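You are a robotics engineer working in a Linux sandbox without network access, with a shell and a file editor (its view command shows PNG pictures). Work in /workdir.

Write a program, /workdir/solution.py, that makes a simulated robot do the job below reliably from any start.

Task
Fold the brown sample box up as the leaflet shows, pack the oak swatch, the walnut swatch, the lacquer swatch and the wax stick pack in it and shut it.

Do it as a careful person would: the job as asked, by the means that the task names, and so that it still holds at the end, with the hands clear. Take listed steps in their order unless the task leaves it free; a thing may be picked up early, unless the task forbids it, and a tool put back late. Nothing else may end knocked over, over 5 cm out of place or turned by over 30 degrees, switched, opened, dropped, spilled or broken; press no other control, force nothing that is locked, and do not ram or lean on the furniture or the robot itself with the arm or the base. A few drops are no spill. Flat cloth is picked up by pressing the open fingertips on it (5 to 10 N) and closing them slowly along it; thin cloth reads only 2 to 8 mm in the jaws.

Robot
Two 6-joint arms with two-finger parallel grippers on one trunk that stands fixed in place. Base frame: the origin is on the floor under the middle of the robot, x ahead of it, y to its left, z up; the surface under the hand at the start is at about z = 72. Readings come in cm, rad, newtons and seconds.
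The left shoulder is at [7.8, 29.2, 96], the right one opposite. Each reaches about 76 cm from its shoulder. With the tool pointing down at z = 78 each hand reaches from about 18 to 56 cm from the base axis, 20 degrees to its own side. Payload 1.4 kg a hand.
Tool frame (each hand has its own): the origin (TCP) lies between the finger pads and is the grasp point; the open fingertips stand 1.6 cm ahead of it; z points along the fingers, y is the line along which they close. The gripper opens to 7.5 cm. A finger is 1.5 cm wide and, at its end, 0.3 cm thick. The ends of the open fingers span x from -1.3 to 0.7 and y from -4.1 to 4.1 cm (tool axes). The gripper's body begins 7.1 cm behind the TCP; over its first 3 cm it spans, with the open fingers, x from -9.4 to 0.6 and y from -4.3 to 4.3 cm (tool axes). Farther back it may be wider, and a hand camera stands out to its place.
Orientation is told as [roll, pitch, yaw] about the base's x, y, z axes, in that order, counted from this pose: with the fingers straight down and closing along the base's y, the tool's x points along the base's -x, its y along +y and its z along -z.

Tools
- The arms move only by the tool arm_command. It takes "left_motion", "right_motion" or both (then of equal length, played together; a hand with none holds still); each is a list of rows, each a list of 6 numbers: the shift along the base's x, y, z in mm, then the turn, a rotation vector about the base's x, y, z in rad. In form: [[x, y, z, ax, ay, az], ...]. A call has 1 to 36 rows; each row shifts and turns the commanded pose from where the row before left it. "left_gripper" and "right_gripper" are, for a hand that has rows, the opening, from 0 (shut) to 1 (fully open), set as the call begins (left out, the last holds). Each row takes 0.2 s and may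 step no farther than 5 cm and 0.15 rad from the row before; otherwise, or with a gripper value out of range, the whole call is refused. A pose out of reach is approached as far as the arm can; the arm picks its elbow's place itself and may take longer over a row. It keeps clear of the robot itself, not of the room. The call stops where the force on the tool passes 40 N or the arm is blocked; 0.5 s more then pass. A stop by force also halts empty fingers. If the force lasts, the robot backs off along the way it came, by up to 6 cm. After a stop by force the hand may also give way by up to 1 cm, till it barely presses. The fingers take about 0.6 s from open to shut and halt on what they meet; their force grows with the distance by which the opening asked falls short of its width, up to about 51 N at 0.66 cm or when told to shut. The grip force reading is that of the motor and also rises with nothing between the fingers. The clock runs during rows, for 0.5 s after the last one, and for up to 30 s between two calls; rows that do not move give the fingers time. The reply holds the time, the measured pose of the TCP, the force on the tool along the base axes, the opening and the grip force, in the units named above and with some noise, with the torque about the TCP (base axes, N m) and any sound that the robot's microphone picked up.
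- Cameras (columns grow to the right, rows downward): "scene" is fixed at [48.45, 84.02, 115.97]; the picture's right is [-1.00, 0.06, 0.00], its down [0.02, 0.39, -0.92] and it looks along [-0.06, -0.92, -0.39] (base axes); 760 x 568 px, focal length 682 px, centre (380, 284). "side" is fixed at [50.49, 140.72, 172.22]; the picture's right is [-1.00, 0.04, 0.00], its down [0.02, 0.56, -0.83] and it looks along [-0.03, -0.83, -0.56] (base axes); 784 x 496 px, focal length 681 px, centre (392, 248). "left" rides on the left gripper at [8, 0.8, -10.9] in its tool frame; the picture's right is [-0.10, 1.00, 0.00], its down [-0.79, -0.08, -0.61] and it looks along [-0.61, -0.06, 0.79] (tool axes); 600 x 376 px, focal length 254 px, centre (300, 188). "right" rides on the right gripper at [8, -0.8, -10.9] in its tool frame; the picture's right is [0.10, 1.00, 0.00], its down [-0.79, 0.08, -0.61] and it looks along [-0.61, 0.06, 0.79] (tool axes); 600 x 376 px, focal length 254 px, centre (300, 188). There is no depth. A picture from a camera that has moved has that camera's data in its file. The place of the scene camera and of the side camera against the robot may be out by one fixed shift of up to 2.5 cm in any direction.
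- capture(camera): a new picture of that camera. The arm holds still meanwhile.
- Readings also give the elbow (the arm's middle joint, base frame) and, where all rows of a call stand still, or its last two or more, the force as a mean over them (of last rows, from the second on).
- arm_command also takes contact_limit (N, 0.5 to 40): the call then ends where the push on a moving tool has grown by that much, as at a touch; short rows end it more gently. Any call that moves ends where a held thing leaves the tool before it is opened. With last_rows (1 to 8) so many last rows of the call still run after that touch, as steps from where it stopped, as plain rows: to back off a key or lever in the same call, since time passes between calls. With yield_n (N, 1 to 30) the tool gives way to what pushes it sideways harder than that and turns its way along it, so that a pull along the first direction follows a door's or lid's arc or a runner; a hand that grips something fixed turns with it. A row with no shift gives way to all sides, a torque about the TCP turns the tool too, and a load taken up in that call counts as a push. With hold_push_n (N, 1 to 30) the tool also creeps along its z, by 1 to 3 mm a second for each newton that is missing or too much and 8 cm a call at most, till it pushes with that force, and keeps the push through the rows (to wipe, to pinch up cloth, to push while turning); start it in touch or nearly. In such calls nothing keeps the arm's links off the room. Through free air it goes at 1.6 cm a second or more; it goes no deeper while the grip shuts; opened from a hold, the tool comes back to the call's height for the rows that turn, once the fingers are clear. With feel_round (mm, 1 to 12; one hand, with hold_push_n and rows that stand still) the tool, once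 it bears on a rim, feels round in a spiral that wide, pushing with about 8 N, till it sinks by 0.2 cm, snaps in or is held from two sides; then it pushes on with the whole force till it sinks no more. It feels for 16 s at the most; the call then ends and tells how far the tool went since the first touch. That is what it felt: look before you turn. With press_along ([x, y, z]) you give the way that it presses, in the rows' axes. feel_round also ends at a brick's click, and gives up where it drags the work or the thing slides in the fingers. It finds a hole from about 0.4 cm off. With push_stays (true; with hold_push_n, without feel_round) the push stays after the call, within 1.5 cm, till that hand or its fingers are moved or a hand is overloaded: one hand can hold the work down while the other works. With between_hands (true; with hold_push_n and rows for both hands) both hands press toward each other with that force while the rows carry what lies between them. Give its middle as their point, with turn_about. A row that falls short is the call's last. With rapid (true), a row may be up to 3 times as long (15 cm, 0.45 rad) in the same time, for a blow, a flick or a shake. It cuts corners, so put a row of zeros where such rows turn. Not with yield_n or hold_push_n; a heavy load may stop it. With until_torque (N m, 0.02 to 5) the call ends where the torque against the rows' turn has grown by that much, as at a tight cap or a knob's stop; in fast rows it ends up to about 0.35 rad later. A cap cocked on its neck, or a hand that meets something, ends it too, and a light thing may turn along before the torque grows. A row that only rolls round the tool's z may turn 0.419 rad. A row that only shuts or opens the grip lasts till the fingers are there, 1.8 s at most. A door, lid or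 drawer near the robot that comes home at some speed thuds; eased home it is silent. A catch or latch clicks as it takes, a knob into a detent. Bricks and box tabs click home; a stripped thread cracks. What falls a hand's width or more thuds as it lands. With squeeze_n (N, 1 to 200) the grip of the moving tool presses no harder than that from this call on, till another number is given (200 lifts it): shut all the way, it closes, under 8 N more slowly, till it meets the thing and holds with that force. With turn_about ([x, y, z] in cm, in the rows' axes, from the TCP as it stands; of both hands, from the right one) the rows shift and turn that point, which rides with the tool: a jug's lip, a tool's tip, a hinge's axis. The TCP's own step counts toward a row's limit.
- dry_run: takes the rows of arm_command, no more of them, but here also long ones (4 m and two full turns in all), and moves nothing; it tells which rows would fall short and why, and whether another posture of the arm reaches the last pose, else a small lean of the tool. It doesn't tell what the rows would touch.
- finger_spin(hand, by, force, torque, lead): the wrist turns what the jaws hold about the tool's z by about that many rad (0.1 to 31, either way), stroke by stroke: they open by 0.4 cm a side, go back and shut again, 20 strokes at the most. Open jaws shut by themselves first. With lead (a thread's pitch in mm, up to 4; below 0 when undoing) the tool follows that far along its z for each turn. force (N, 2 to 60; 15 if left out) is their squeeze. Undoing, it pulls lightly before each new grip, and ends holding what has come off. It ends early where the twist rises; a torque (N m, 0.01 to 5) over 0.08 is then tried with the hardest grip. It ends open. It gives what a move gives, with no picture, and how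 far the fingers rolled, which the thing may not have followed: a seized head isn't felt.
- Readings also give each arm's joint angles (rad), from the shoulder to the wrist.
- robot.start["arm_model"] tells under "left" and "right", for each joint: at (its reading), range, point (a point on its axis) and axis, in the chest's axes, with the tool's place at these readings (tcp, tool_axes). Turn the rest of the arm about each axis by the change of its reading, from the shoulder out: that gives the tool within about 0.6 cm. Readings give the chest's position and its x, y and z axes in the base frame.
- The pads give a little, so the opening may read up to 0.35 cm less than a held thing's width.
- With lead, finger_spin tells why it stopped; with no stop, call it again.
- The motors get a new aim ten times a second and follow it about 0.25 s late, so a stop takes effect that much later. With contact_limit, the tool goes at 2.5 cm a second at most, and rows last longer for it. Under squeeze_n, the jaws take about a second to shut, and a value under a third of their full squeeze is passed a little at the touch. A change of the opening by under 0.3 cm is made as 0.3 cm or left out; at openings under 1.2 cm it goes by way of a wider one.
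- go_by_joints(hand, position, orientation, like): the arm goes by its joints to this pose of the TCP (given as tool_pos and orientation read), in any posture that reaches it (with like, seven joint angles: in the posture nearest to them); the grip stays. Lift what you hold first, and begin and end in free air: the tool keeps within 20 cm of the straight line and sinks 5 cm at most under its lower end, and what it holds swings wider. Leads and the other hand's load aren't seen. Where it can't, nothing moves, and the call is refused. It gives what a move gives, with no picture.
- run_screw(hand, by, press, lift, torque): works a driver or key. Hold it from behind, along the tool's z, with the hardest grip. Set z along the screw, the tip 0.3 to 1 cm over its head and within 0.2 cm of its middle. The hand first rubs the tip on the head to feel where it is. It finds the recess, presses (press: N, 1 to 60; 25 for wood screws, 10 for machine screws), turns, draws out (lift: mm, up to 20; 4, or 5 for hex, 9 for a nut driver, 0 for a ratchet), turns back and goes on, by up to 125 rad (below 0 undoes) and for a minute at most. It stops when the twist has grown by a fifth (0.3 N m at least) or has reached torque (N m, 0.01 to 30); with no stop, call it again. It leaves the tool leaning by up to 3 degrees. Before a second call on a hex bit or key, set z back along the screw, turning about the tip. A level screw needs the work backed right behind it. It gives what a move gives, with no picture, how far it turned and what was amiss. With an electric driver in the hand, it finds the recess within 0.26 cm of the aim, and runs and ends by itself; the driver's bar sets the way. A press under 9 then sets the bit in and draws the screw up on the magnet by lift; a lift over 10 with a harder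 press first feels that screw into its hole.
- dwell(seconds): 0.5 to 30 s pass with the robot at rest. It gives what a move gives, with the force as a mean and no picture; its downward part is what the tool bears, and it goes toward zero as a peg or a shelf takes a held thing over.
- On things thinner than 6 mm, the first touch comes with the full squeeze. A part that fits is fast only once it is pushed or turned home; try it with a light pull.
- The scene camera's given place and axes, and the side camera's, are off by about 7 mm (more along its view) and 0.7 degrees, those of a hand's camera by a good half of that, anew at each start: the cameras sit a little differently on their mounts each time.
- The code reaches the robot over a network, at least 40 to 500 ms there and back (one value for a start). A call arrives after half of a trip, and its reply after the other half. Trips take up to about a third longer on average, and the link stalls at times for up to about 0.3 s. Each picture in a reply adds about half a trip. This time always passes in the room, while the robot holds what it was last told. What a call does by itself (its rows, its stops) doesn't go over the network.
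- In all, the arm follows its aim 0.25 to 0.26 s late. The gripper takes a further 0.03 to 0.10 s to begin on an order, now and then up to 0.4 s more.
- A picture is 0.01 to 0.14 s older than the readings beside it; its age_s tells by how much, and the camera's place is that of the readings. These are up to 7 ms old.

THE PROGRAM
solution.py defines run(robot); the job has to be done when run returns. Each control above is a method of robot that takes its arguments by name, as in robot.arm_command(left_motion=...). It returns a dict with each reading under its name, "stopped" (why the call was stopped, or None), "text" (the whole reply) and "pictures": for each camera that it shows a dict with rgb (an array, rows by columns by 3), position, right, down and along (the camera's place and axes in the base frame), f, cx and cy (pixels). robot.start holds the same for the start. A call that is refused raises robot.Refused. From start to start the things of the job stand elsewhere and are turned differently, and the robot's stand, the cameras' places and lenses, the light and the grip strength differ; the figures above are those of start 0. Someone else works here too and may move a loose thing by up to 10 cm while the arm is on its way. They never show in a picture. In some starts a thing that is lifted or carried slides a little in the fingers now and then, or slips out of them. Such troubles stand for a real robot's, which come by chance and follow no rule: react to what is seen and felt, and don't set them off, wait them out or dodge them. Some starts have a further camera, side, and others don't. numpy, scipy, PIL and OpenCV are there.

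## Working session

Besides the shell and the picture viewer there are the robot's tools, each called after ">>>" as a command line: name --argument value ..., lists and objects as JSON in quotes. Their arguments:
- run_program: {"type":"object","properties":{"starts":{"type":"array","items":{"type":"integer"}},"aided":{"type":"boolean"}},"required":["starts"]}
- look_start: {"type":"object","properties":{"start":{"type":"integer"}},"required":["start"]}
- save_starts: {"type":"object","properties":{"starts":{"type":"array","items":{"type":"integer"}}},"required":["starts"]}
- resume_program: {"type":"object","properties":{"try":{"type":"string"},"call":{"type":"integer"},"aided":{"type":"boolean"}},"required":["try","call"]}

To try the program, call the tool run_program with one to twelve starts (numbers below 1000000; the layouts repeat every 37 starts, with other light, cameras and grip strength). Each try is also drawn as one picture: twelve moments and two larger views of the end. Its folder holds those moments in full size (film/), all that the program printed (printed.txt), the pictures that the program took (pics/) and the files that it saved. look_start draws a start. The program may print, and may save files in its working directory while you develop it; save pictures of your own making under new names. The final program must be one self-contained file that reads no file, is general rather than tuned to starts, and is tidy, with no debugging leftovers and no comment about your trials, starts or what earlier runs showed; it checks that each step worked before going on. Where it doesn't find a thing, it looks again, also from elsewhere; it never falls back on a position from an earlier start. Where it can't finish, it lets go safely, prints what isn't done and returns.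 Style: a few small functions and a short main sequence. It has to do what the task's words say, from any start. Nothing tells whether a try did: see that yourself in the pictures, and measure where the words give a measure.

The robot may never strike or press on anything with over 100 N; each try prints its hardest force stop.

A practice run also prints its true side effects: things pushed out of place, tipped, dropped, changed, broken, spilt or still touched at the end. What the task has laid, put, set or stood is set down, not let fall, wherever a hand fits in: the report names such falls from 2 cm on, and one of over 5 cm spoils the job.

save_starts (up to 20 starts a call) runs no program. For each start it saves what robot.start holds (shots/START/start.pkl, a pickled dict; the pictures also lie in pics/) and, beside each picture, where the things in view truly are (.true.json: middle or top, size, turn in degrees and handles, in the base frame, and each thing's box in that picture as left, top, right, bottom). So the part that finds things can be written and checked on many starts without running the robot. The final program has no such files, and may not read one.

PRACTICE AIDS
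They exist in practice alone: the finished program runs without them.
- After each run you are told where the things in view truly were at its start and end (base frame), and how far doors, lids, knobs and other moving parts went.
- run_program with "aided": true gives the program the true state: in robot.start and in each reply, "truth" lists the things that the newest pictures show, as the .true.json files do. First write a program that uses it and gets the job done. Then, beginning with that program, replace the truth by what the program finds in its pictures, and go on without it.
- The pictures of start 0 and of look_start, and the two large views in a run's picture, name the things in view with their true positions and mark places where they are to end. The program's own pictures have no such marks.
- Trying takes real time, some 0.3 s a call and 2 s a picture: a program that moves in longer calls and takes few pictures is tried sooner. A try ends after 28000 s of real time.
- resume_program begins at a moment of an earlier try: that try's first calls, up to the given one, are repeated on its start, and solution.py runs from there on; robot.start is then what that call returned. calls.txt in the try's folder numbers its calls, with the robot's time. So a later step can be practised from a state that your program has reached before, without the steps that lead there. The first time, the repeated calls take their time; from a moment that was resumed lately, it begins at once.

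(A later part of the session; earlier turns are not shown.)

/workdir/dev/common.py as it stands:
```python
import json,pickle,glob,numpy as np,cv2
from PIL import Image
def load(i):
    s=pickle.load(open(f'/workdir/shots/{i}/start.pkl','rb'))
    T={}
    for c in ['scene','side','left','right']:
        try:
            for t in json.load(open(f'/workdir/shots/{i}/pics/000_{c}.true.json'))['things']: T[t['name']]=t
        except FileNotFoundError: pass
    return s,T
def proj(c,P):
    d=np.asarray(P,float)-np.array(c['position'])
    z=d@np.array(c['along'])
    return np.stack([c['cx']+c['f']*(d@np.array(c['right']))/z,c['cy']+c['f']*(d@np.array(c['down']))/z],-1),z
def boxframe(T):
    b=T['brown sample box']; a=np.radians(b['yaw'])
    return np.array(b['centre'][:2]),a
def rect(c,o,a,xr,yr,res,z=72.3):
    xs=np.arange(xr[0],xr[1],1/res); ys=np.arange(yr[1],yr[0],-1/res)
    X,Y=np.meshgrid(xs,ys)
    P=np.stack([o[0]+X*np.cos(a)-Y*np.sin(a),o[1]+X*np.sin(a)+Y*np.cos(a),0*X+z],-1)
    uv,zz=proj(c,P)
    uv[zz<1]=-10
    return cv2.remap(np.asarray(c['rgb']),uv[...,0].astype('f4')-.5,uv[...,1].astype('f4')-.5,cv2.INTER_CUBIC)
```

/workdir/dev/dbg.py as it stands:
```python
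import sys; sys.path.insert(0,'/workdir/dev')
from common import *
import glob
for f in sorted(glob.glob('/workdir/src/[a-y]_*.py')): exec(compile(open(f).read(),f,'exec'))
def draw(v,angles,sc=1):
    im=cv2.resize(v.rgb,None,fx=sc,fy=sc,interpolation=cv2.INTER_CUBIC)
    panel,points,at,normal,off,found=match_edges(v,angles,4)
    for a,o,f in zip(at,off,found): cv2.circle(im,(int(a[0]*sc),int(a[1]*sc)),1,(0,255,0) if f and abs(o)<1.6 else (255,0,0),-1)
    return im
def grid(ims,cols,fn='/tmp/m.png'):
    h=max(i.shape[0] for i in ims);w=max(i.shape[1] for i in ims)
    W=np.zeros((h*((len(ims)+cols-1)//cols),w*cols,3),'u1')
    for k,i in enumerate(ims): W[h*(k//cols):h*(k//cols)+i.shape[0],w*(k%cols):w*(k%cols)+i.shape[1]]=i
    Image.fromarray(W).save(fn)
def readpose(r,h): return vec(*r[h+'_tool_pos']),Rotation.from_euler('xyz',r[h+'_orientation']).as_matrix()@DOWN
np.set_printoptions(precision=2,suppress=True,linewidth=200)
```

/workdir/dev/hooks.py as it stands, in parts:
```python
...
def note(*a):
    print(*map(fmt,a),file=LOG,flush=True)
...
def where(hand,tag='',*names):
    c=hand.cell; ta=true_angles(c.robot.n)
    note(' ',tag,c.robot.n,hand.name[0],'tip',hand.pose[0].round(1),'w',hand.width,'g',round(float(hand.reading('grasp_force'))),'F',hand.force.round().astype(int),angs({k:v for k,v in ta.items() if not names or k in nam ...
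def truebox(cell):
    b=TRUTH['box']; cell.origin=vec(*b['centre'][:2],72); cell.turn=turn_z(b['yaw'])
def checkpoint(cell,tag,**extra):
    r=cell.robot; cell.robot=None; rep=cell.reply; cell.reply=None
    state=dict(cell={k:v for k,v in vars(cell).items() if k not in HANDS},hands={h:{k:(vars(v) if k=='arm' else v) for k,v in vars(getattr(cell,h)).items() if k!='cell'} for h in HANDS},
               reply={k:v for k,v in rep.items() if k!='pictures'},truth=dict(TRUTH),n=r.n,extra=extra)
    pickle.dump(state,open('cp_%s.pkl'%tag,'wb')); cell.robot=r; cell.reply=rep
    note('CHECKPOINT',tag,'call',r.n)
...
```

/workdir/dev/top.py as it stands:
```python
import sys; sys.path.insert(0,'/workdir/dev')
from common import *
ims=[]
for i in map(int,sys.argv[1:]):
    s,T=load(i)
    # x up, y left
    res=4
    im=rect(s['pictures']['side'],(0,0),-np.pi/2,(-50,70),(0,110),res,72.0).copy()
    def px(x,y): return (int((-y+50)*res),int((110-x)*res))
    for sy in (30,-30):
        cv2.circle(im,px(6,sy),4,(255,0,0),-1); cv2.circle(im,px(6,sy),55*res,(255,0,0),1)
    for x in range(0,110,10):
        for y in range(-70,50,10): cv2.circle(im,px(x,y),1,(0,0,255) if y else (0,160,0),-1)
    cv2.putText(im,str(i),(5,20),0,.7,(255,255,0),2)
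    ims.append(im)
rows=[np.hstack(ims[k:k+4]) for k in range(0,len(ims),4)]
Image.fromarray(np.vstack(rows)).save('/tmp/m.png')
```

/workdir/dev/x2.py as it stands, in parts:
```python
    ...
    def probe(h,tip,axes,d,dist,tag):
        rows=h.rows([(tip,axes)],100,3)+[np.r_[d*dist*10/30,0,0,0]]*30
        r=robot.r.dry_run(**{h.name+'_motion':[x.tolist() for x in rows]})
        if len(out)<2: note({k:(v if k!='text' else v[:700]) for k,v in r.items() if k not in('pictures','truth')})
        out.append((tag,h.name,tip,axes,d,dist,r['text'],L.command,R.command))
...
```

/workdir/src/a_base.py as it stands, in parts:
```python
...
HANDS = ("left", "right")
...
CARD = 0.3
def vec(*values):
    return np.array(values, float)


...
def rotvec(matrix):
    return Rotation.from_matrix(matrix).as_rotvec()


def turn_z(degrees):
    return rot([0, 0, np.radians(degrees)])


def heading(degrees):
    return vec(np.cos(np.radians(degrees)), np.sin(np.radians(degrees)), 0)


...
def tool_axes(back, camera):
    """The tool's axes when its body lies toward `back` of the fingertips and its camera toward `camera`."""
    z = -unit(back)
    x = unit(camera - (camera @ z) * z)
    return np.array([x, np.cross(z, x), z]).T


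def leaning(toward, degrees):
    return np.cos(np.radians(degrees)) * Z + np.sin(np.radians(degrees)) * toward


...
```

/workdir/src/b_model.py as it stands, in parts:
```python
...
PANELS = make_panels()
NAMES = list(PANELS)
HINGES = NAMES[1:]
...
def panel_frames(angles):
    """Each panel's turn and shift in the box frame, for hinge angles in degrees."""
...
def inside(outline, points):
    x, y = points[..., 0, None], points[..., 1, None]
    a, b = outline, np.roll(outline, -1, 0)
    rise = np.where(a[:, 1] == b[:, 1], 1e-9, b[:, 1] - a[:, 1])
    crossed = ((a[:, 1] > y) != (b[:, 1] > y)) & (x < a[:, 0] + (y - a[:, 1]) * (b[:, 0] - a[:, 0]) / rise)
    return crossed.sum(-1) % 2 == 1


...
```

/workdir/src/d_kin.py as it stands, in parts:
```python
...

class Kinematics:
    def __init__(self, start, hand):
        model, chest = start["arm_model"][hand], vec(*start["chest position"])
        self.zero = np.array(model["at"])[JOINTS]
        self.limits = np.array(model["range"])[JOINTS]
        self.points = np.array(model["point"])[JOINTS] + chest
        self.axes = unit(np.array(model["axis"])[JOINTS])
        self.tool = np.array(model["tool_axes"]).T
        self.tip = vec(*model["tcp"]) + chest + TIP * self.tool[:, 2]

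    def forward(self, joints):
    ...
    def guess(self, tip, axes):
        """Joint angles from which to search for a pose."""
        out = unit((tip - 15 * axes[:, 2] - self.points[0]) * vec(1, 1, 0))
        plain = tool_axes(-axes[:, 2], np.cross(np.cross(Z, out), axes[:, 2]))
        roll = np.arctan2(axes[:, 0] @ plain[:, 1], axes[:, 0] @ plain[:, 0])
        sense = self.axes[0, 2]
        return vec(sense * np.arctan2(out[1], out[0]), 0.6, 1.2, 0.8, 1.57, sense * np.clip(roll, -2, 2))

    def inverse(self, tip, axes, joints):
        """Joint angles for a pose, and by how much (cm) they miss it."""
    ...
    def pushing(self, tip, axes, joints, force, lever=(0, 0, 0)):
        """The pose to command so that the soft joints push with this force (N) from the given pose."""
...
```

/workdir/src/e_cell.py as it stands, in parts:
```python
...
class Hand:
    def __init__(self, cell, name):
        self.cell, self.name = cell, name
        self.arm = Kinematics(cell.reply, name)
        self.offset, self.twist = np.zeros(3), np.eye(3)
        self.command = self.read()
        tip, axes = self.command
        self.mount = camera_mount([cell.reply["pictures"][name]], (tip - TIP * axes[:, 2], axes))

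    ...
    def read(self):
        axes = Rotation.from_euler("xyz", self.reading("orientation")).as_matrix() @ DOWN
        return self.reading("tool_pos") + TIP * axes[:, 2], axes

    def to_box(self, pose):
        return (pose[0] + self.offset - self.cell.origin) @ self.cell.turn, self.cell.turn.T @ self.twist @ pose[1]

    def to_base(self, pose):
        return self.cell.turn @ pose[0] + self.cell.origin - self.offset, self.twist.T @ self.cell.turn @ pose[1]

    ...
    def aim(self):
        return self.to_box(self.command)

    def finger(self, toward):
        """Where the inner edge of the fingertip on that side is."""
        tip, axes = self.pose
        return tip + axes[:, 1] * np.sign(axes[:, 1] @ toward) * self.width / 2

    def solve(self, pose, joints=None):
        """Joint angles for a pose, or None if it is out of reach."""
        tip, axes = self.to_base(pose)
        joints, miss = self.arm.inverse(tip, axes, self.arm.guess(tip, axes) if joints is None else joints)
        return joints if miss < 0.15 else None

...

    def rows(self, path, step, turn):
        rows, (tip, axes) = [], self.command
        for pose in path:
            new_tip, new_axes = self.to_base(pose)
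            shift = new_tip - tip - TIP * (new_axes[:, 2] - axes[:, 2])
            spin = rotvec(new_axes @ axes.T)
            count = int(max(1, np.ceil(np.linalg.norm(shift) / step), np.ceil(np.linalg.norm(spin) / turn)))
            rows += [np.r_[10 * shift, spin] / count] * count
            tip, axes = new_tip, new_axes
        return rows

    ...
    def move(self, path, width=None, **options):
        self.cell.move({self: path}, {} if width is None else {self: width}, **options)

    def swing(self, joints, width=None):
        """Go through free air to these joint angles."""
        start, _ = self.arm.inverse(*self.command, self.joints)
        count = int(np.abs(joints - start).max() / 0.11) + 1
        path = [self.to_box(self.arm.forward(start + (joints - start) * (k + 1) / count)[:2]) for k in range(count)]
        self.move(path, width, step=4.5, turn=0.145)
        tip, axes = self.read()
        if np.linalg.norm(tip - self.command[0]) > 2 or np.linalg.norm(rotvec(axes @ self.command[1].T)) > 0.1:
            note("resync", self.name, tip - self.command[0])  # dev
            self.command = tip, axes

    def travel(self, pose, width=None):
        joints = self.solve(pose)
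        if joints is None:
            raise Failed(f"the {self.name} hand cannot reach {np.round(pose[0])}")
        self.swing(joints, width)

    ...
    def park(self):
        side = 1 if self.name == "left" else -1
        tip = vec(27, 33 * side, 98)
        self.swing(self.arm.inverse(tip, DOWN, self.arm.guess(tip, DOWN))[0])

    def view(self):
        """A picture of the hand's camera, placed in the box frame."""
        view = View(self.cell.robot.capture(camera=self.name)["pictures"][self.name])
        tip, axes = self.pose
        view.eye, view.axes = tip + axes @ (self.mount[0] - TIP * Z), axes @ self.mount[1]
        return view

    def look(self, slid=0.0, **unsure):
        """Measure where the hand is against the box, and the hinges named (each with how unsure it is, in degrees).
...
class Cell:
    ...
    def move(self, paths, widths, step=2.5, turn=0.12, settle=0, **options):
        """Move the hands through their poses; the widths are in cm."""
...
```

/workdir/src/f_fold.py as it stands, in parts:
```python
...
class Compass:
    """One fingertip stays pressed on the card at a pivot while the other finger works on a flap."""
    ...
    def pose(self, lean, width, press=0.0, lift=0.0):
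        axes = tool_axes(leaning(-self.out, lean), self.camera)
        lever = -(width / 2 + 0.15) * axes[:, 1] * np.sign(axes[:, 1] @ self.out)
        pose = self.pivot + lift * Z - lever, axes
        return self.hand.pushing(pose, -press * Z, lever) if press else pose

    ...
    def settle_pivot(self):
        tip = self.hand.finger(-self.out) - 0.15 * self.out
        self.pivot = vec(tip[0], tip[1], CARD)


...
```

>>> run_program --starts '[34]'

```text
start 34: the program ran to its end; ended at 54 s after 193 calls; force stops 0; side effects: none; picture: runs/021_start34/film.png
truly, at the start (base frame, cm): brown sample box middle [45.2, -12.7, 72.1], turned -132.0 degrees; oak swatch middle [58.6, 12.5, 72.9], turned 31.0 degrees; brown sample box inside top [45.3, -12.8, 72.3], turned -132.0 degrees; walnut swatch middle [72.6, 20.4, 72.9], turned 53.0 degrees; lacquer swatch middle [65.1, -4.2, 72.9], turned 175.0 degrees; wax stick pack middle [71.1, 5.6, 72.9], turned -149.0 degrees; brown sample box right front ear middle [30.2, -13.9, 72.1], turned to -0.0 degrees (shut 90.0, open 0.0); brown sample box right side middle [37.8, -20.8, 72.1], turned to 0.0 degrees (shut 90.0, open 0.0); brown sample box front wall middle [37.8, -5.9, 72.1], turned to -0.0 degrees (shut 90.0, open 0.0); brown sample box wall top middle [35.8, -4.1, 72.1], turned to -0.0 degrees (shut 90.0, open 0.0); brown sample box inner wall middle [33.9, -2.4, 72.1], turned to 0.0 degrees (shut 90.0, open 0.0); brown sample box right back ear middle [45.2, -27.5, 72.1], turned to 0.0 degrees (shut 90.0, open 0.0); brown sample box back wall middle [52.6, -19.5, 72.1], turned to -0.0 degrees (shut 90.0, open 0.0); brown sample box left front ear middle [45.1, 2.3,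 72.1], turned to -0.0 degrees (shut 90.0, open 0.0); brown sample box left side middle [52.6, -4.6, 72.1], turned to 0.0 degrees (shut 90.0, open 0.0); brown sample box left back ear middle [60.0, -11.3, 72.1], turned to 0.0 degrees (shut 90.0, open 0.0)
truly, at the end (base frame, cm): brown sample box middle [45.2, -12.7, 72.1], turned -132.0 degrees; oak swatch middle [58.6, 12.5, 72.9], turned 31.0 degrees; brown sample box inside top [45.3, -12.8, 72.3], turned -132.0 degrees; walnut swatch middle [72.6, 20.4, 72.9], turned 53.0 degrees; lacquer swatch middle [65.1, -4.2, 72.9], turned 175.0 degrees; wax stick pack middle [71.1, 5.6, 72.9], turned -149.0 degrees; brown sample box inner wall middle [33.9, -2.4, 72.1], turned to 0.0 degrees (shut 90.0, open 0.0); brown sample box wall top middle [35.8, -4.1, 72.1], turned to -0.0 degrees (shut 90.0, open 0.0); brown sample box front wall middle [37.8, -5.9, 72.1], turned to -0.0 degrees (shut 90.0, open 0.0); brown sample box left front ear middle [45.1, 2.3, 72.1], turned to -0.0 degrees (shut 90.0, open 0.0); brown sample box right front ear middle [30.2, -13.9, 72.1], turned to -0.0 degrees (shut 90.0, open 0.0); brown sample box right back ear middle [45.2, -27.5, 72.1], turned to 0.0 degrees (shut 90.0, open 0.0); brown sample box right side middle [37.8, -20.8, 72.1], turned to 0.0 degrees (shut 90.0, open 0.0); brown sample box left side middle [52.6, -4.6, 72.1], turned to 0.0 degrees (shut 90.0, open 0.0); brown sample box right lid wing middle [53.1, -33.5, 72.1], turned to 0.0 degrees (shut 90.0, open 0.0); brown sample box back wall middle [52.6, -19.5, 72.1], turned to -0.0 degrees (shut 90.0, open 0.0)
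truly, parts that move: brown sample box right front ear turns from 90 (shut) to 0 (open) degrees: -0 at the start, -0 to -0 on the way, -0 at the end; brown sample box right side turns from 90 (shut) to 0 (open) degrees: 0 at the start, 0 to 0 on the way, 0 at the end; brown sample box front wall turns from 90 (shut) to 0 (open) degrees: -0 at the start, -0 to -0 on the way, -0 at the end; brown sample box wall top turns from 90 (shut) to 0 (open) degrees: -0 at the start, -0 to -0 on the way, -0 at the end; brown sample box inner wall turns from 90 (shut) to 0 (open) degrees: 0 at the start, 0 to 0 on the way, 0 at the end; brown sample box right back ear turns from 90 (shut) to 0 (open) degrees: 0 at the start, 0 to 0 on the way, 0 at the end; brown sample box back wall turns from 90 (shut) to 0 (open) degrees: -0 at the start, -0 to -0 on the way, -0 at the end; brown sample box left front ear turns from 90 (shut) to 0 (open) degrees: -0 at the start, -0 to -0 on the way, -0 at the end
```

```bash
cd /workdir; cat runs/021_start34/log.txt | cut -c1-900; cat > /tmp/p.py <<'EOF'
exec(open('/workdir/dev/dbg.py').read())
import re
out,am=pickle.load(open('/workdir/runs/021_start34/probe.pkl','rb'))
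for o in out[:60:6]: print(o[0],o[2],round(np.degrees(np.arctan2(o[3][1,0],o[3][0,0]))),o[6][:330].replace('\n',' | '))
EOF
python3 /tmp/p.py
```

```text
{'stopped': None, 'text': 'right hand would fall short: row 1, 2, 3, 4, 5, 6, 7, 8, 9, 10, 11, 12, 13, 14, 15, 16, 17, 18, 19, 20, 21, 22, 23, 24, 25, 26, 27, 28, 29, 30, 31 (row 1: joint 6 at its end (1 is at the shoulder); short by 0.6 cm and 0.052 rad; no clear posture reaches the last pose from here)', 'right hand would fall short': 'row 1, 2, 3, 4, 5, 6, 7, 8, 9, 10, 11, 12, 13, 14, 15, 16, 17, 18, 19, 20, 21, 22, 23, 24, 25, 26, 27, 28, 29, 30, 31 (row 1: joint 6 at its end (1 is at the shoulder); short by 0.6 cm and 0.052 rad; no clear posture reaches the last pose from here)'}
{'stopped': None, 'text': "right hand would fall short: row 17, 18, 19, 20, 21, 22, 23, 24, 25, 26, 27, 28, 29, 30, 31 (row 17: the arm would meet the robot's body; short by 0.9 cm and 0.0 rad; no clear posture reaches the last pose from here)", 'right hand would fall short': "row 17, 18, 19, 20, 21, 22, 23, 24, 25, 26, 27, 28, 29, 30, 31 (row 17: the arm would meet the robot's body; short by 0.9 cm and 0.0 rad; no clear posture reaches the last pose from here)"}
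END 
body [40. -5. -4.] 90 right hand would fall short: row 1, 2, 3, 4, 5, 6, 7, 8, 9, 10, 11, 12, 13, 14, 15, 16, 17, 18, 19, 20, 21, 22, 23, 24, 25, 26, 27, 28, 29, 30, 31 (row 1: joint 6 at its end (1 is at the shoulder); short by 0.6 cm and 0.052 rad; no clear posture reaches the last pose from here)
body [40. -5.  0.] 135 right hand would fall short: row 17, 18, 19, 20, 21, 22, 23, 24, 25, 26, 27, 28, 29, 30, 31 (row 17: the arm would meet the robot's body; short by 0.8 cm and 0.0 rad; no clear posture reaches the last pose from here)
body [40. -5.  5.] 180 right hand would fall short: row 25, 26, 27, 28, 29, 30, 31 (row 25: the arm would meet the robot's body; short by 1.1 cm and 0.0 rad; no clear posture reaches the last pose from here)
body [ 40. -20.  -4.] -135 right hand would fall short: row 18, 19, 20, 21, 22, 23, 24, 25, 26, 27, 28, 29, 30, 31 (row 18: the arm would meet the robot's body; short by 0.7 cm and 0.0 rad; no clear posture reaches the last pose from here)
body [ 40. -20.   0.] -90 right hand would fall short: row 19, 20, 21, 22, 23, 24, 25, 26, 27, 28, 29, 30, 31 (row 19: the arm would meet the robot's body; short by 0.7 cm and 0.0 rad; no clear posture reaches the last pose from here)
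body [ 40. -35.  -4.] 90 right hand would fall short: row 22, 23, 24, 25, 26, 27, 28, 29, 30, 31 (row 22: the arm would meet the robot's body; short by 0.4 cm and 0.0 rad; no clear posture reaches the last pose from here)
body [ 40. -35.   0.] 135 right hand would fall short: row 17, 18, 19, 20, 21, 22, 23, 24, 25, 26, 27, 28, 29, 30, 31 (row 17: the arm would meet the robot's body; short by 0.8 cm and 0.0 rad; no clear posture reaches the last pose from here)
body [ 40. -35.   5.] 180 right hand would fall short: row 23, 24, 25, 26, 27, 28, 29, 30, 31 (row 23: the arm would meet the robot's body; short by 0.4 cm and 0.0 rad; no clear posture reaches the last pose from here)
bodylean [ 38. -20.   2.] 90 right hand would fall short: row 17, 18, 19, 20, 21, 22, 23, 24, 25, 26, 27, 28, 29, 30, 31 (row 17: the arm would meet the robot's body; short by 0.8 cm and 0.0 rad; no clear posture reaches the last pose from here)
bodylean [ 38. -20.   2.] 180 right hand would fall short: row 14, 15, 16, 17, 18, 19, 20, 21, 22, 23, 24, 25, 26, 27, 28, 29, 30, 31 (row 14: the arm would meet the robot's body; short by 1.0 cm and 0.0 rad; no clear posture reaches the last pose from here)
```

```bash
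cd /workdir; cat > /tmp/p.py <<'EOF'
exec(open('/workdir/dev/dbg.py').read())
import re
out,am=pickle.load(open('/workdir/runs/021_start34/probe.pkl','rb'))
def parse(o):
    m=re.search(r'\(row (\d+): (.*?); short by ([\d.]+) cm',o[6])
    if not m: return None,'none'
    return (int(m[1])-1)*o[5]/30-float(m[3]),m[2]
line=''
for k,o in enumerate(out[:65]):
    d,why=parse(o)
    line+=' | %.0f,%.0f c%d: %s'%(o[2][1],o[2][2],round(np.degrees(np.arctan2(o[3][1,0],o[3][0,0]))),'%.1f'%(o[2][0]-d) if 'body' in why else why[:7])
    if (k<45 and k%5==4) or (k>=45 and (k-45)%4==3): print(line); line=''
for k,o in enumerate(out[65:]):
    d,why=parse(o)
    line+=' | %s'%('%.0f,%.0f'%tuple((o[2]+o[4]*d-vec(33,-2,6))[:2]) if 'other' in why and d>0 else why[-9:])
    if k%10==9: print(line); line=''
print(am['right'])
EOF
python3 /tmp/p.py
```

```text
 | -5,-4 c90: joint 6 | -5,-4 c135: 24.9 | -5,-4 c180: 26.7 | -5,-4 c-135: 23.7 | -5,-4 c-90: 19.2
 | -5,0 c90: joint 6 | -5,0 c135: 24.8 | -5,0 c180: 26.6 | -5,0 c-135: 23.7 | -5,0 c-90: 22.7
 | -5,5 c90: joint 6 | -5,5 c135: 21.2 | -5,5 c180: 17.1 | -5,5 c-135: 21.4 | -5,5 c-90: 22.7
 | -20,-4 c90: 19.4 | -20,-4 c135: 24.9 | -20,-4 c180: 26.8 | -20,-4 c-135: 23.7 | -20,-4 c-90: 19.2
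 | -20,0 c90: 22.7 | -20,0 c135: 24.8 | -20,0 c180: 26.6 | -20,0 c-135: 23.7 | -20,0 c-90: 22.7
 | -20,5 c90: 22.7 | -20,5 c135: 21.1 | -20,5 c180: 17.0 | -20,5 c-135: 21.4 | -20,5 c-90: 22.7
 | -35,-4 c90: 19.4 | -35,-4 c135: 24.9 | -35,-4 c180: 26.7 | -35,-4 c-135: 23.7 | -35,-4 c-90: 19.4
 | -35,0 c90: 22.7 | -35,0 c135: 24.8 | -35,0 c180: 26.6 | -35,0 c-135: 23.7 | -35,0 c-90: 22.7
 | -35,5 c90: 22.7 | -35,5 c135: 21.2 | -35,5 c180: 18.4 | -35,5 c-135: 21.4 | -35,5 c-90: 22.7
 | -20,2 c90: 19.4 | -20,2 c90: joint 6 | -20,2 c90: joint 3 | -20,2 c90: 22.8
 | -20,2 c129: 18.5 | -20,2 c141: 25.2 | -20,2 c129: 29.9 | -20,2 c141: 21.0
 | -20,2 c180: 14.6 | -20,2 c180: 26.0 | -20,2 c180: 31.6 | -20,2 c180: 26.3
 | -20,2 c-129: 18.5 | -20,2 c-141: 21.0 | -20,2 c-129: 28.5 | -20,2 c-141: 24.0
 | -20,2 c-90: 19.4 | -20,2 c-90: 22.8 | -20,2 c-90: 25.1 | -20,2 c-90: 22.8
 | -5,-7 | ot's body | -5,-8 | -10,2 | -3,-11 | ot's body | -1,-13 | -7,-4 | -1,-15 | ot's body
 | -1,-4 | -1,-2 | -2,-7 | -2,-6 | -3,-10 | ot's body | -4,-15 | -2,-8 | -4,-14 | ot's body
 | 3,-5 | 2,-3 | 2,-4 | 2,-4 | 4,-6 | 4,-7 | 5,-9 | 6,-10 | 6,-11 | 6,-11
 | s posture | 5,-1 | shoulder) | 6,-1 | s posture | 11,-3 | shoulder) | 15,-4 | shoulder) | 17,-5
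 | -10,2 | ot's body | -7,-4 | none | -5,-8 | ot's body | -4,-9 | ot's body | -6,-6 | ot's body
 | -0,-0 | 1,3 | -0,-1 | 0,0 | -2,-6 | ot's body | -3,-10 | -1,-2 | -2,-7 | ot's body
 | 0,-0 | none | 0,-1 | -0,1 | 2,-3 | 2,-3 | 3,-6 | 3,-5 | 4,-8 | 0,-1
 | s posture | none | shoulder) | none | s posture | 5,-1 | shoulder) | 10,-3 | shoulder) | 12,-3
 | -7,-5 | -8,-1 | -7,-4 | -6,-5 | -5,-7 | ot's body | -4,-10 | -3,-11 | -2,-12 | -4,-9
 | -2,-7 | -1,-2 | -0,-1 | -0,-0 | none | ot's body | -2,-9 | -3,-11 | -3,-13 | ot's body
 | 2,-3 | 2,-3 | 1,-1 | 0,-0 | -3,5 | 2,-3 | -3,4 | 3,-6 | 3,-6 | 4,-8
 | s posture | 5,-1 | shoulder) | 0,-0 | s posture | 4,-1 | shoulder) | 8,-2 | shoulder) | 11,-3
{'at': [0.40649, 0.43197, 0.0, 1.49435, 1.21824, 1.56556, 0.40474], 'range': [[-2.58309, 3.01942], [-1.53589, 2.05949], [0.0, 0.0], [0.03491, 3.05433], [-1.53589, 1.53589], [0.03491, 3.10669], [-2.05949, 2.05949]], 'point': [[6.0, -30.0, -4.09], [7.84, -29.21, 0.0], [7.84, -29.21, 0.0], [17.99, -24.84, 23.98], [41.0, -14.93, 21.07], [44.61, -13.38, 13.66], [40.97, -14.93, 10.14]], 'axis': [[0.0, 0.0, 1.0], [-0.3953, 0.9186, 0.0], [0.0, 0.0, 0.0], [-0.3953, 0.9186, 0.0], [-0.3953, 0.9186, 0.0], [-0.9185, -0.3953, 0.003], [-0.0049, 0.0037, -1.0]], 'slides': [False, False, False, False, False, False, False], 'tcp': [36.5, -14.89, -2.94], 'tool_axes': [[-1.0, -0.0016, 0.0049], [-0.0016, 1.0, 0.0037], [-0.0049, 0.0037, -1.0]]}
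```

```bash
cd /workdir
python3 - <<'EOF'
import sys; sys.path.insert(0,'/workdir/dev')
from common import *
for i in range(37):
    s,T=load(i); b=T['brown sample box']
    print(i,[round(v) for v in b['centre'][:2]],round(b['yaw']),'side' in s['pictures'],end=' | ')
EOF
python3 dev/top.py 0 1 2 3 4 5 6 7 8 9 10 11
```

```text
0 [30, -16] -151 True | 1 [34, -20] -125 True | 2 [42, -24] -161 True | 3 [41, -13] -169 True | 4 [47, -16] -135 True | 5 [50, -29] -138 True | 6 [42, -16] -112 True | 7 [42, -21] -70 True | 8 [34, -25] -122 True | 9 [44, -24] -134 True | 10 [39, -22] -141 True | 11 [36, -16] -129 True | 12 [38, 0] -144 True | 13 [42, -23] -103 True | 14 [31, -10] -123 True | 15 [46, -17] -168 True | 16 [37, -4] -167 True | 17 [38, -12] -134 True | 18 [38, -3] -148 True | 19 [29, -23] -129 True | 20 [39, -19] -139 True | 21 [30, -10] -147 True | 22 [38, -12] -155 True | 23 [36, -27] -140 True | 24 [44, -16] -94 True | 25 [38, -24] -118 True | 26 [30, -8] -135 True | 27 [36, -17] -157 True | 28 [28, -7] -150 True | 29 [42, -20] -107 True | 30 [41, -22] -77 True | 31 [35, 1] -151 True | 32 [45, -26] -107 True | 33 [47, -24] -119 True | 34 [45, -13] -132 True | 35 [46, -18] -139 True | 36 [43, -22] -143 True | 
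```

View /tmp/m.png

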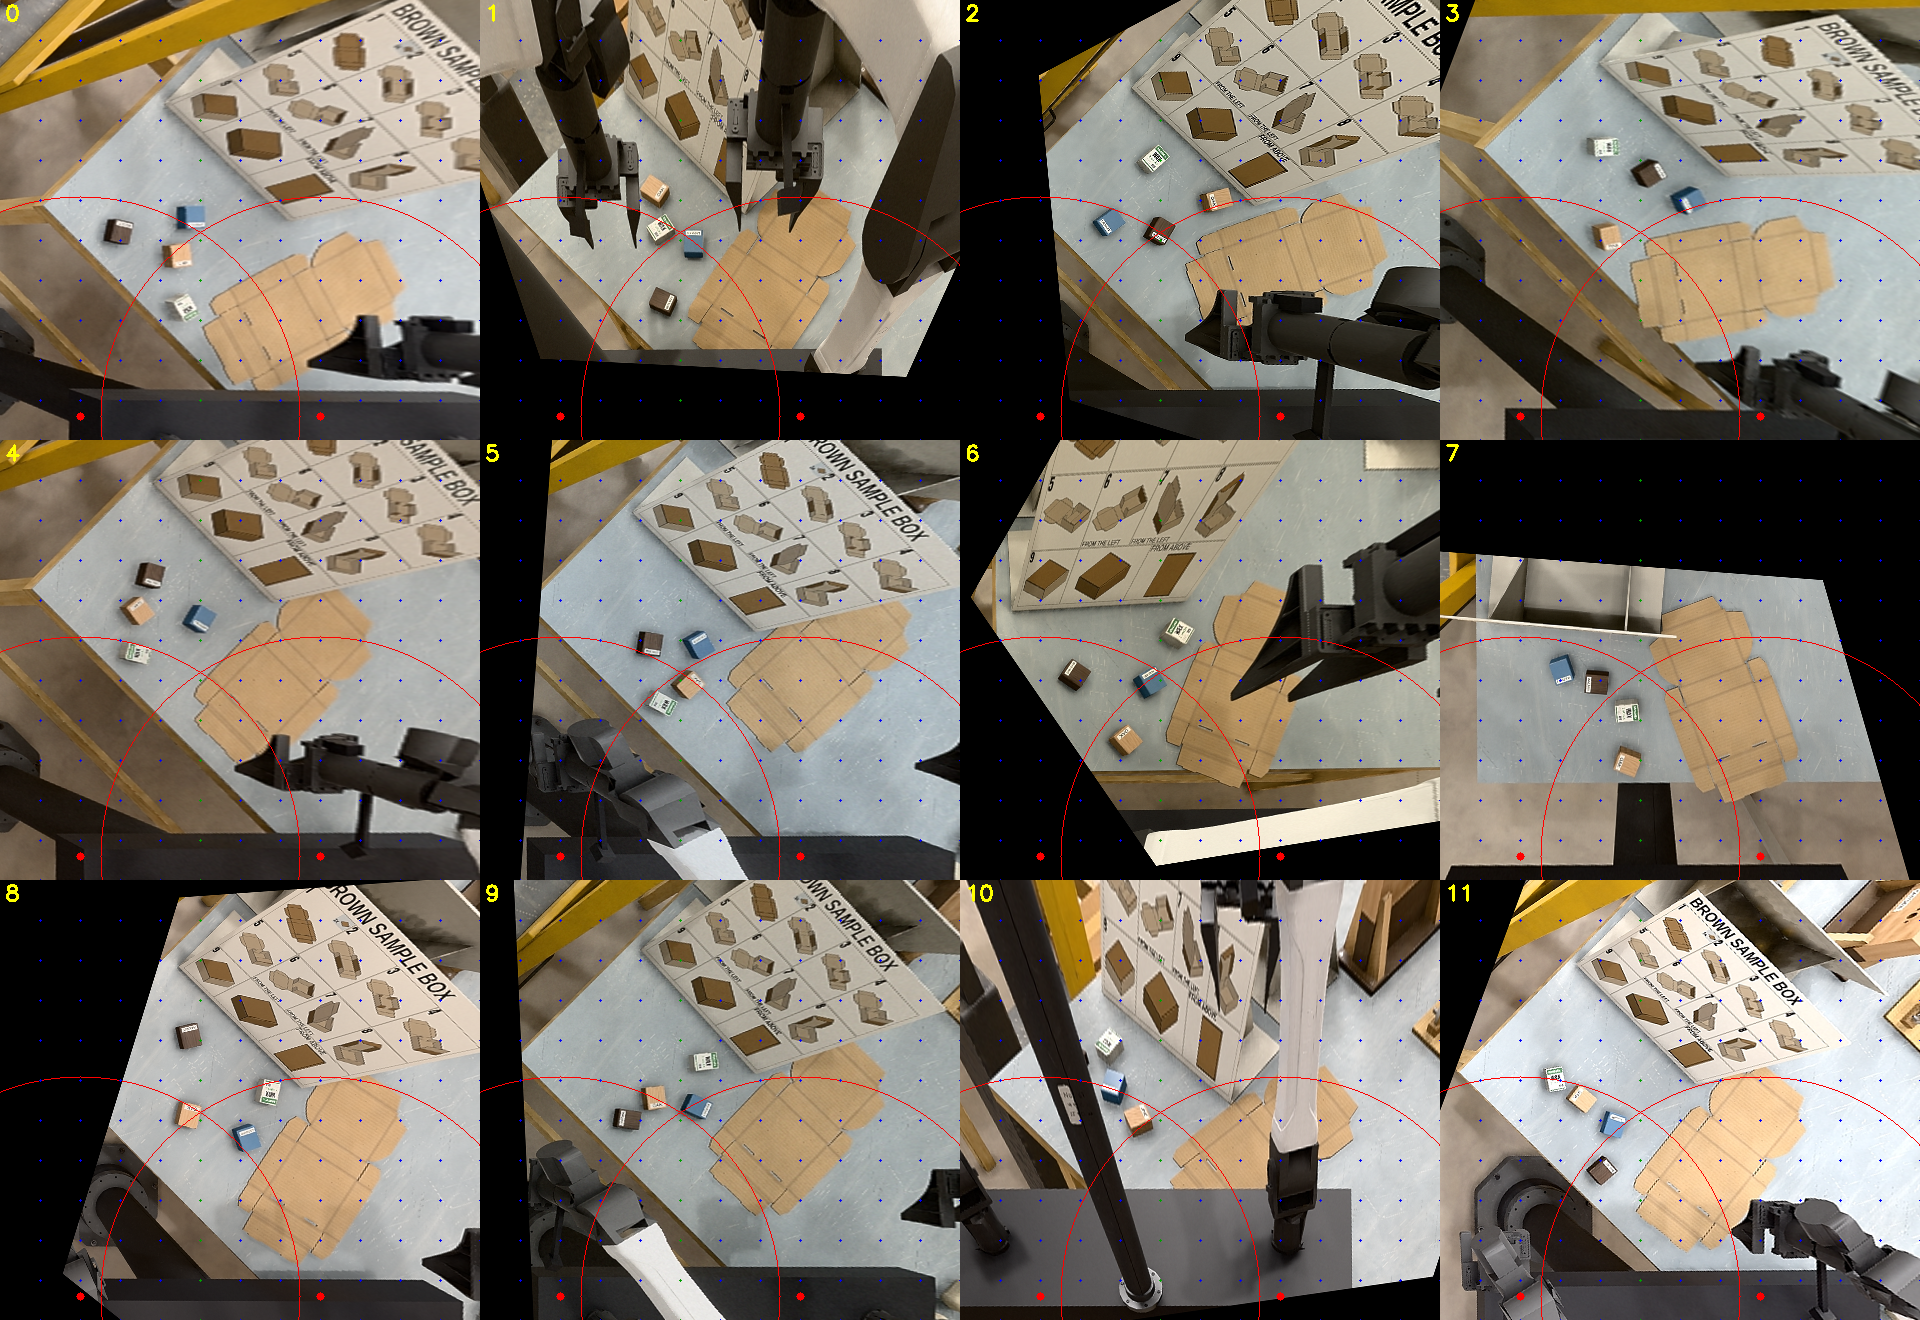

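```bash
cd /workdir; cat > dev/feas.py <<'EOF'
exec(open('/workdir/dev/dbg.py').read())
S0,_=load(22)
ARMS={h:Kinematics(S0,h) for h in HANDS}
def hand_points(width):
    pts=[]
    for d,x0,t in ((0,-.6,.25),(1.6,-1.3,.5),(3,-2.5,.8),(4.7,-4,1.5),(6.5,-7.3,2.4),(8,-9.4,2.55),(10.5,-9.4,2.55)):
        for x in np.linspace(x0,.6,2+int(d/2)):
            for s in (1,-1): pts.append((x,s*(width/2+t),-d))
    for d in (8.7,11.7):
        for x in (-9.4,-4.4,.6):
            for y in (-4.3,0,4.3): pts.append((x,y,-d))
    for d in (14,18,22):
        for a in range(0,360,60): pts.append((-4.45+2.8*np.cos(np.radians(a)),2.8*np.sin(np.radians(a)),-d))
    for d in (12.3,15):
        for x in (4,7.8,10.3):
            for y in (-1.8,1.8): pts.append((x,y,-d))
    return np.array(pts)
def base(box,pose):
    T=turn_z(box[2]); return T@pose[0]+vec(box[0],box[1],72),T@pose[1]
def check(h,box,pose,width=0,q=None,angles=None,skip=(),force=None,floor=-0.3):
    """returns (why or None, q)"""
    tip,axes=base(box,pose); A=ARMS[h]
    q,miss=A.inverse(tip,axes,A.guess(tip,axes) if q is None else q)
    if miss>.15:
        lim=[str(i+1) for i in range(6) if min(q[i]-A.limits[i,0],A.limits[i,1]-q[i])<1e-3]
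        return 'ik'+''.join(lim),q
    P=hand_points(width)
    L=P@pose[1].T+pose[0]
    if L[P[:,2]<-2,2].min()<0.3: return 'table',q
    if force is not None:
        tip,axes=A.pushing(tip,axes,q,turn_z(box[2])@force)
        if A.inverse(tip,axes,q)[1]>.15: return 'ikpush',q
    W=P@axes.T+tip
    if ((W[:,0]<16.6)&(W[:,2]>78.6)&(W[:,2]<89.4)).any(): return 'bar',q
    if angles is not None:
        F=panel_frames(angles); far=L[P[:,2]<-2]
        for n in NAMES:
            if n in skip: continue
            l=(far-F[n][1])@F[n][0]
            if ((np.abs(l[:,2]-.15)<.6)&inside(PANELS[n][3],l)).any(): return n,q
    return None,q
def flap_pose(angles,name,theta,rho,s,tilt,cam):
    F=panel_frames({**angles,name:theta}); T,sh=F[name]; _,H,out,_=PANELS[name]
    a=np.abs(np.cross(Z,out)); t=np.radians(tilt)
    back=np.cos(t)*out+np.sin(t)*a; c=cam*(np.cos(t)*a-np.sin(t)*out)
    return T@(H+rho*out+s*a)+sh,T@tool_axes(back,c)
def ranges(f,vals):
    res=[];q=None
    for v in vals:
        why,q2=f(v,q); q=q2 if not (why or '').startswith('ik') else None
        res.append(why)
    out=[];k=0
    while k<len(vals):
        j=k
        while j+1<len(vals) and res[j+1]==res[k]: j+=1
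        out.append(('OK' if res[k] is None else res[k])+'%d..%d'%(vals[k],vals[j])); k=j+1
    return ' '.join(out)
FLAT=dict.fromkeys(HINGES,0.0)
EOF
cat > /tmp/p.py <<'EOF'
exec(open('/workdir/dev/feas.py').read())
for box in ((38,-12,-155),(38,-18,-165)):
  print(box)
  for name in ('sideR','sideL'):
    for h in HANDS:
      for tilt in (-45,-30,0,30):
        for cam in (1,-1):
          ang={**FLAT,'sideR':85}
          r=ranges(lambda th,q:check(h,box,flap_pose(ang,name,th,3,0,tilt,cam),0.3,q,{**ang,name:th},skip=(name,)),list(range(45,166,10)))
          if 'OK' in r: print(' ',name,h,tilt,cam,r)
EOF
python3 /tmp/p.py
```

```text
(38, -12, -155)
  sideR left -45 -1 bar45..55 OK65..145 table155..165
  sideR left -30 -1 bar45..55 OK65..145 floor155..155 table165..165
  sideR right -45 -1 ik645..95 OK105..125 ik4135..165
  sideR right -30 1 bar45..65 OK75..125 ik4135..165
  sideR right -30 -1 ik645..55 OK65..125 ik4135..165
  sideR right 0 1 bar45..55 OK65..125 ik4135..165
  sideR right 0 -1 ik3445..45 bar55..55 OK65..125 ik4135..165
  sideR right 30 1 ik345..45 OK55..125 ik4135..165
  sideR right 30 -1 bar45..45 OK55..135 ik4145..165
  sideL left -45 -1 OK45..145 table155..165
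  sideL left -30 -1 ik345..45 ik55..55 OK65..145 floor155..155 table165..165
  sideL right -45 -1 ik45..55 ik465..75 OK85..125 ik6135..135 OK145..145 table155..165
  sideL right -30 1 ik45..65 ik475..75 OK85..135 table145..165
  sideL right -30 -1 ik45..65 ik475..75 OK85..145 floor155..155 ik4165..165
  sideL right 0 1 ik45..65 ik475..75 OK85..145 ik4155..165
  sideL right 0 -1 ik45..55 ik465..65 OK75..145 ik4155..165
  sideL right 30 1 ik45..65 OK75..145 ik4155..165
  sideL right 30 -1 ik45..55 ik465..75 OK85..135 table145..155 ik4165..165
(38, -18, -165)
  sideR left -45 -1 bar45..55 OK65..145 table155..165
  sideR left -30 -1 bar45..55 OK65..135 ik145..165
  sideR right -45 -1 ik645..95 OK105..125 ik4135..165
  sideR right -30 1 bar45..65 OK75..135 ik4145..165
  sideR right -30 -1 ik645..65 OK75..125 ik4135..165
  sideR right 0 1 ik345..45 bar55..55 OK65..135 ik4145..165
  sideR right 0 -1 ik3445..45 ik355..55 OK65..135 ik4145..165
  sideR right 30 1 ik3445..45 ik355..55 OK65..135 ik4145..165
  sideR right 30 -1 bar45..55 OK65..135 ik4145..165
  sideL left -45 -1 ik45..55 OK65..145 table155..165
  sideL left -30 -1 ik45..85 OK95..145 floor155..155 table165..165
  sideL right -45 -1 ik45..45 ik455..75 OK85..105 ik6115..155 table165..165
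  sideL right -30 1 ik45..55 ik465..75 OK85..135 table145..165
  sideL right -30 -1 ik45..45 ik455..65 OK75..145 floor155..155 ik4165..165
  sideL right 0 1 ik45..55 ik465..65 OK75..145 ik4155..165
  sideL right 0 -1 ik45..45 ik455..65 OK75..145 ik4155..165
  sideL right 30 1 ik45..45 ik455..65 OK75..145 ik4155..165
  sideL right 30 -1 ik45..55 ik465..65 OK75..135 table145..155 ik4165..165
```

```bash
cd /workdir; python3 - <<'EOF'
import re
s=open('src/d_kin.py').read()
s=s.replace('''

class Kinematics:''','''

def hand_points(width):
    """Points on the outside of the hand, in the tool's axes from the middle between the fingertips."""
    points = [(x, side * (width / 2 + thickness), -behind)
              for behind, flare, thickness in ((0, 0.6, 0.25), (1.6, 1.3, 0.5), (3, 2.5, 0.8), (4.7, 4, 1.5),
                                               (6.5, 7.3, 2.4), (8, 9.4, 2.55), (10.5, 9.4, 2.55))
              for x in np.linspace(-flare, 0.6, 2 + int(behind / 2)) for side in (1, -1)]
    points += [(x, y, z) for x in (-9.4, -4.4, 0.6) for y in (-4.3, 0, 4.3) for z in (-8.7, -11.7)]
    points += [2.8 * heading(turn) + vec(-4.45, 0, z) for turn in range(0, 360, 60) for z in (-14, -18, -22)]
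    points += [(x, y, z) for x in (4, 7.8, 10.3) for y in (-1.8, 1.8) for z in (-12.3, -15)]
    return np.array(points)


def near_trunk(tip, axes, width):
    points = hand_points(width) @ axes.T + tip
    return ((points[:, 0] < 16.9) & (np.abs(points[:, 2] - 84) < 5.7)).any()


class Kinematics:''',1)
open('src/d_kin.py','w').write(s)
s=open('src/e_cell.py').read()
old=s[s.index('    def solve(self'):s.index('    def rows(self')]
new='''    def solve(self, pose, width=7.5, joints=None):
        """Joint angles for a pose, or None if it is out of reach."""
        tip, axes = self.to_base(pose)
        joints, miss = self.arm.inverse(tip, axes, self.arm.guess(tip, axes) if joints is None else joints)
        return joints if miss < 0.15 and not near_trunk(tip, axes, width) else None

    def reaches(self, path, width=7.5):
        joints = None
        for pose in path:
            joints = self.solve(pose, width, joints)
            if joints is None:
                return False
        return True

    def pushing(self, pose, force, lever=(0, 0, 0)):
        turn, (tip, axes) = self.cell.turn, self.to_base(pose)
        return self.to_box(self.arm.pushing(tip, axes, self.arm.guess(tip, axes), turn @ force, turn @ vec(*lever)))

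'''
s=s.replace(old,new)
s=s.replace('''            new_tip, new_axes = self.to_base(pose)
''','''            new_tip, new_axes = self.to_base((pose[0] + self.lead, pose[1]))
''')
s=s.replace('''        self.offset, self.twist = np.zeros(3), np.eye(3)
''','''        self.offset, self.twist, self.lead = np.zeros(3), np.eye(3), np.zeros(3)
''')
s=s.replace('''        return self.to_box(self.command)
''','''        tip, axes = self.to_box(self.command)
        return tip - self.lead, axes
''')
s=s.replace('''    def swing(self, joints, width=None):
        """Go through free air to these joint angles."""
''','''    def trim(self, within=0.15):
        """In free air, bring the hand to where it is aimed, by leading the soft joints."""
        pose = self.aim
        for _ in range(4):
            miss = pose[0] - self.pose[0]
            if np.linalg.norm(miss) < within:
                break
            self.lead = np.clip(self.lead + miss, -1.5, 1.5)
            self.move([pose])
        note("  trim", self.cell.robot.n, self.lead, (pose[0] - self.pose[0]), np.degrees(rotvec(pose[1] @ self.pose[1].T)).round(1))  # dev

    def swing(self, joints, width=None):
        """Go through free air to these joint angles."""
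        self.lead = np.zeros(3)
''')
s=s.replace('''        joints = self.solve(pose)
        if joints is None:
            raise''','''        joints = self.solve(pose, self.width if width is None else width)
        if joints is None:
            raise''')
open('src/e_cell.py','w').write(s)
EOF
cat > dev/x3.py <<'EOF'
def compass_round(hand,name,camera,along,press,squeeze,leans,goal=None,inset=None):
    cell=hand.cell
    _,hinge,out,outline=PANELS[name]
    length=((outline-hinge[:2])@out[:2]).max(); angle=cell.angles[name]
    inset=inset or min(5.0,7.0-length*max(np.cos(np.radians(angle)),0))
    c=Compass(hand,hinge*vec(1,1,0)+CARD*Z-inset*out+along*np.abs(np.cross(Z,out)),out,camera)
    note('--- round',name,angle,'inset',inset,'reach',hand.reaches([c.pose(-3.5,7.5,press)]),[l for l in leans if hand.reaches([c.pose(l,5,press)],5)])
    hand.travel(c.pose(-3.5,7.5,0,6),7.5)
    hand.look(slid=0.3,**{name:4})
    hand.move([c.pose(-3.5,7.5,0,1.2)]); hand.trim()
    hand.move([c.pose(-3.5,7.5,0,-0.3)],step=0.8)
    hand.move([c.pose(-3.5,7.5,press)],step=1.2,settle=1)
    def w(tag): 
        f=hand.finger(-out); g=hand.finger(out); where(hand,'%s in %.1f,%.1f out %.1f,%.1f'%(tag,(f-hinge)@out,f[2],(g-hinge)@out,g[2]),name)
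    w('down')
    hand.move([c.pose(-3.5,7,press)],0,squeeze_n=squeeze,settle=6); c.settle_pivot(); w('shut')
    for lean in leans:
        if not hand.reaches([c.pose(lean,hand.width,press)],hand.width): break
        last=lean
        hand.move([c.pose(lean,hand.width,press)],turn=0.04,settle=1); w('lean %d'%lean)
        if hand.width<3: break
    lean=last
    if goal:
        inset=(hinge-c.pivot)@out; tilt,most=np.radians(lean),np.radians(goal)
        end=(0.15+inset*np.sin(most)+0.15*np.cos(most))/np.sin(most-tilt)
        for width in np.linspace(hand.width,min(end,hand.width),4)[1:]:
            hand.move([c.pose(lean,width,press)],max(width-.3,0),squeeze_n=20,settle=2); w('close %.1f'%width)
    hand.view()
    hand.move([c.pose(lean,7.5,press/2)],7.5,settle=2)
    hand.move([c.pose(lean/2,7.5,0,0.5),c.pose(0,7.5,0,6)])
    cell.angles[name]=17 if angle<10 else 35 if angle<25 else 70
    hand.look(slid=0.5,**{name:15})

def hold(hand,spot,back,camera,press):
    axes=tool_axes(back,camera)
    hand.travel((spot+7*back,axes),0); hand.look(slid=.3)
    hand.move([(spot+1.2*Z,axes)]); hand.trim(.3)
    hand.move([(spot,axes),hand.pushing((spot,axes),-press*Z)],step=1.2,settle=1); where(hand,'hold')

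def plough(hand,name,camera,along,goal):
    cell=hand.cell
    _,hinge,out,outline=PANELS[name]; L=4.7; a=np.abs(np.cross(Z,out))
    def pose(th,F):
        t=np.radians(th); w=np.cos(t)*out+np.sin(t)*Z; m=-np.sin(t)*out+np.cos(t)*Z
        if th<=90: tip=hinge+along*a+L*w+(.25+.15*np.sin(t))*out-1.1*Z; f=-F*out
        else: tip=hinge+along*a+3.6*w-.4*m; f=F*m
        return hand.pushing((tip,tool_axes(Z,camera)),f)
    th=cell.angles[name]; p=pose(th,0)
    hand.travel((p[0]+6*Z+1*out,p[1]),0); hand.look(slid=.3,**{name:4}); th=cell.angles[name]; p=pose(th,0)
    hand.move([(p[0]+1*out+.2*Z,p[1])]); hand.trim()
    hand.move([pose(th,0),pose(th,5)],step=.5,settle=1); where(hand,'touch',name)
    for t in np.linspace(th,goal,10)[1:]:
        hand.move([pose(t,5+t/30)],step=.5); where(hand,'plough %d'%t,name)
    hand.move([pose(t,3) for t in (130,110,90)],step=1); hand.move([(pose(80,0)[0]+out,p[1]),(pose(80,0)[0]+out+5*Z,p[1])])
    cell.angles[name]=85; hand.look(slid=.5,**{name:15})

def job(robot):
    cell=Cell(robot); truebox(cell); L,R=cell.left,cell.right
    L.park()
    compass_round(R,'sideL',Y,2,26,16,(3,12,20,27,35))
    compass_round(R,'sideL',Y,2,26,9,(3,10,17,24,30,35),100)
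    compass_round(R,'sideL',Y,2,26,9,(10,20,30,35),148)
    compass_round(R,'sideL',Y,2,26,9,(10,20,30,35),148)
    checkpoint(cell,'L')
    compass_round(R,'sideR',-Y,5,26,16,(3,12,20,27,35))
    hold(L,vec(-2,-4,.3),leaning(-Y,20),-Y,15)
    plough(R,'sideR',-Y,3,150)
    checkpoint(cell,'sides')
EOF
dev/mk2 dev/x3.py
```

```text
(no output)
```

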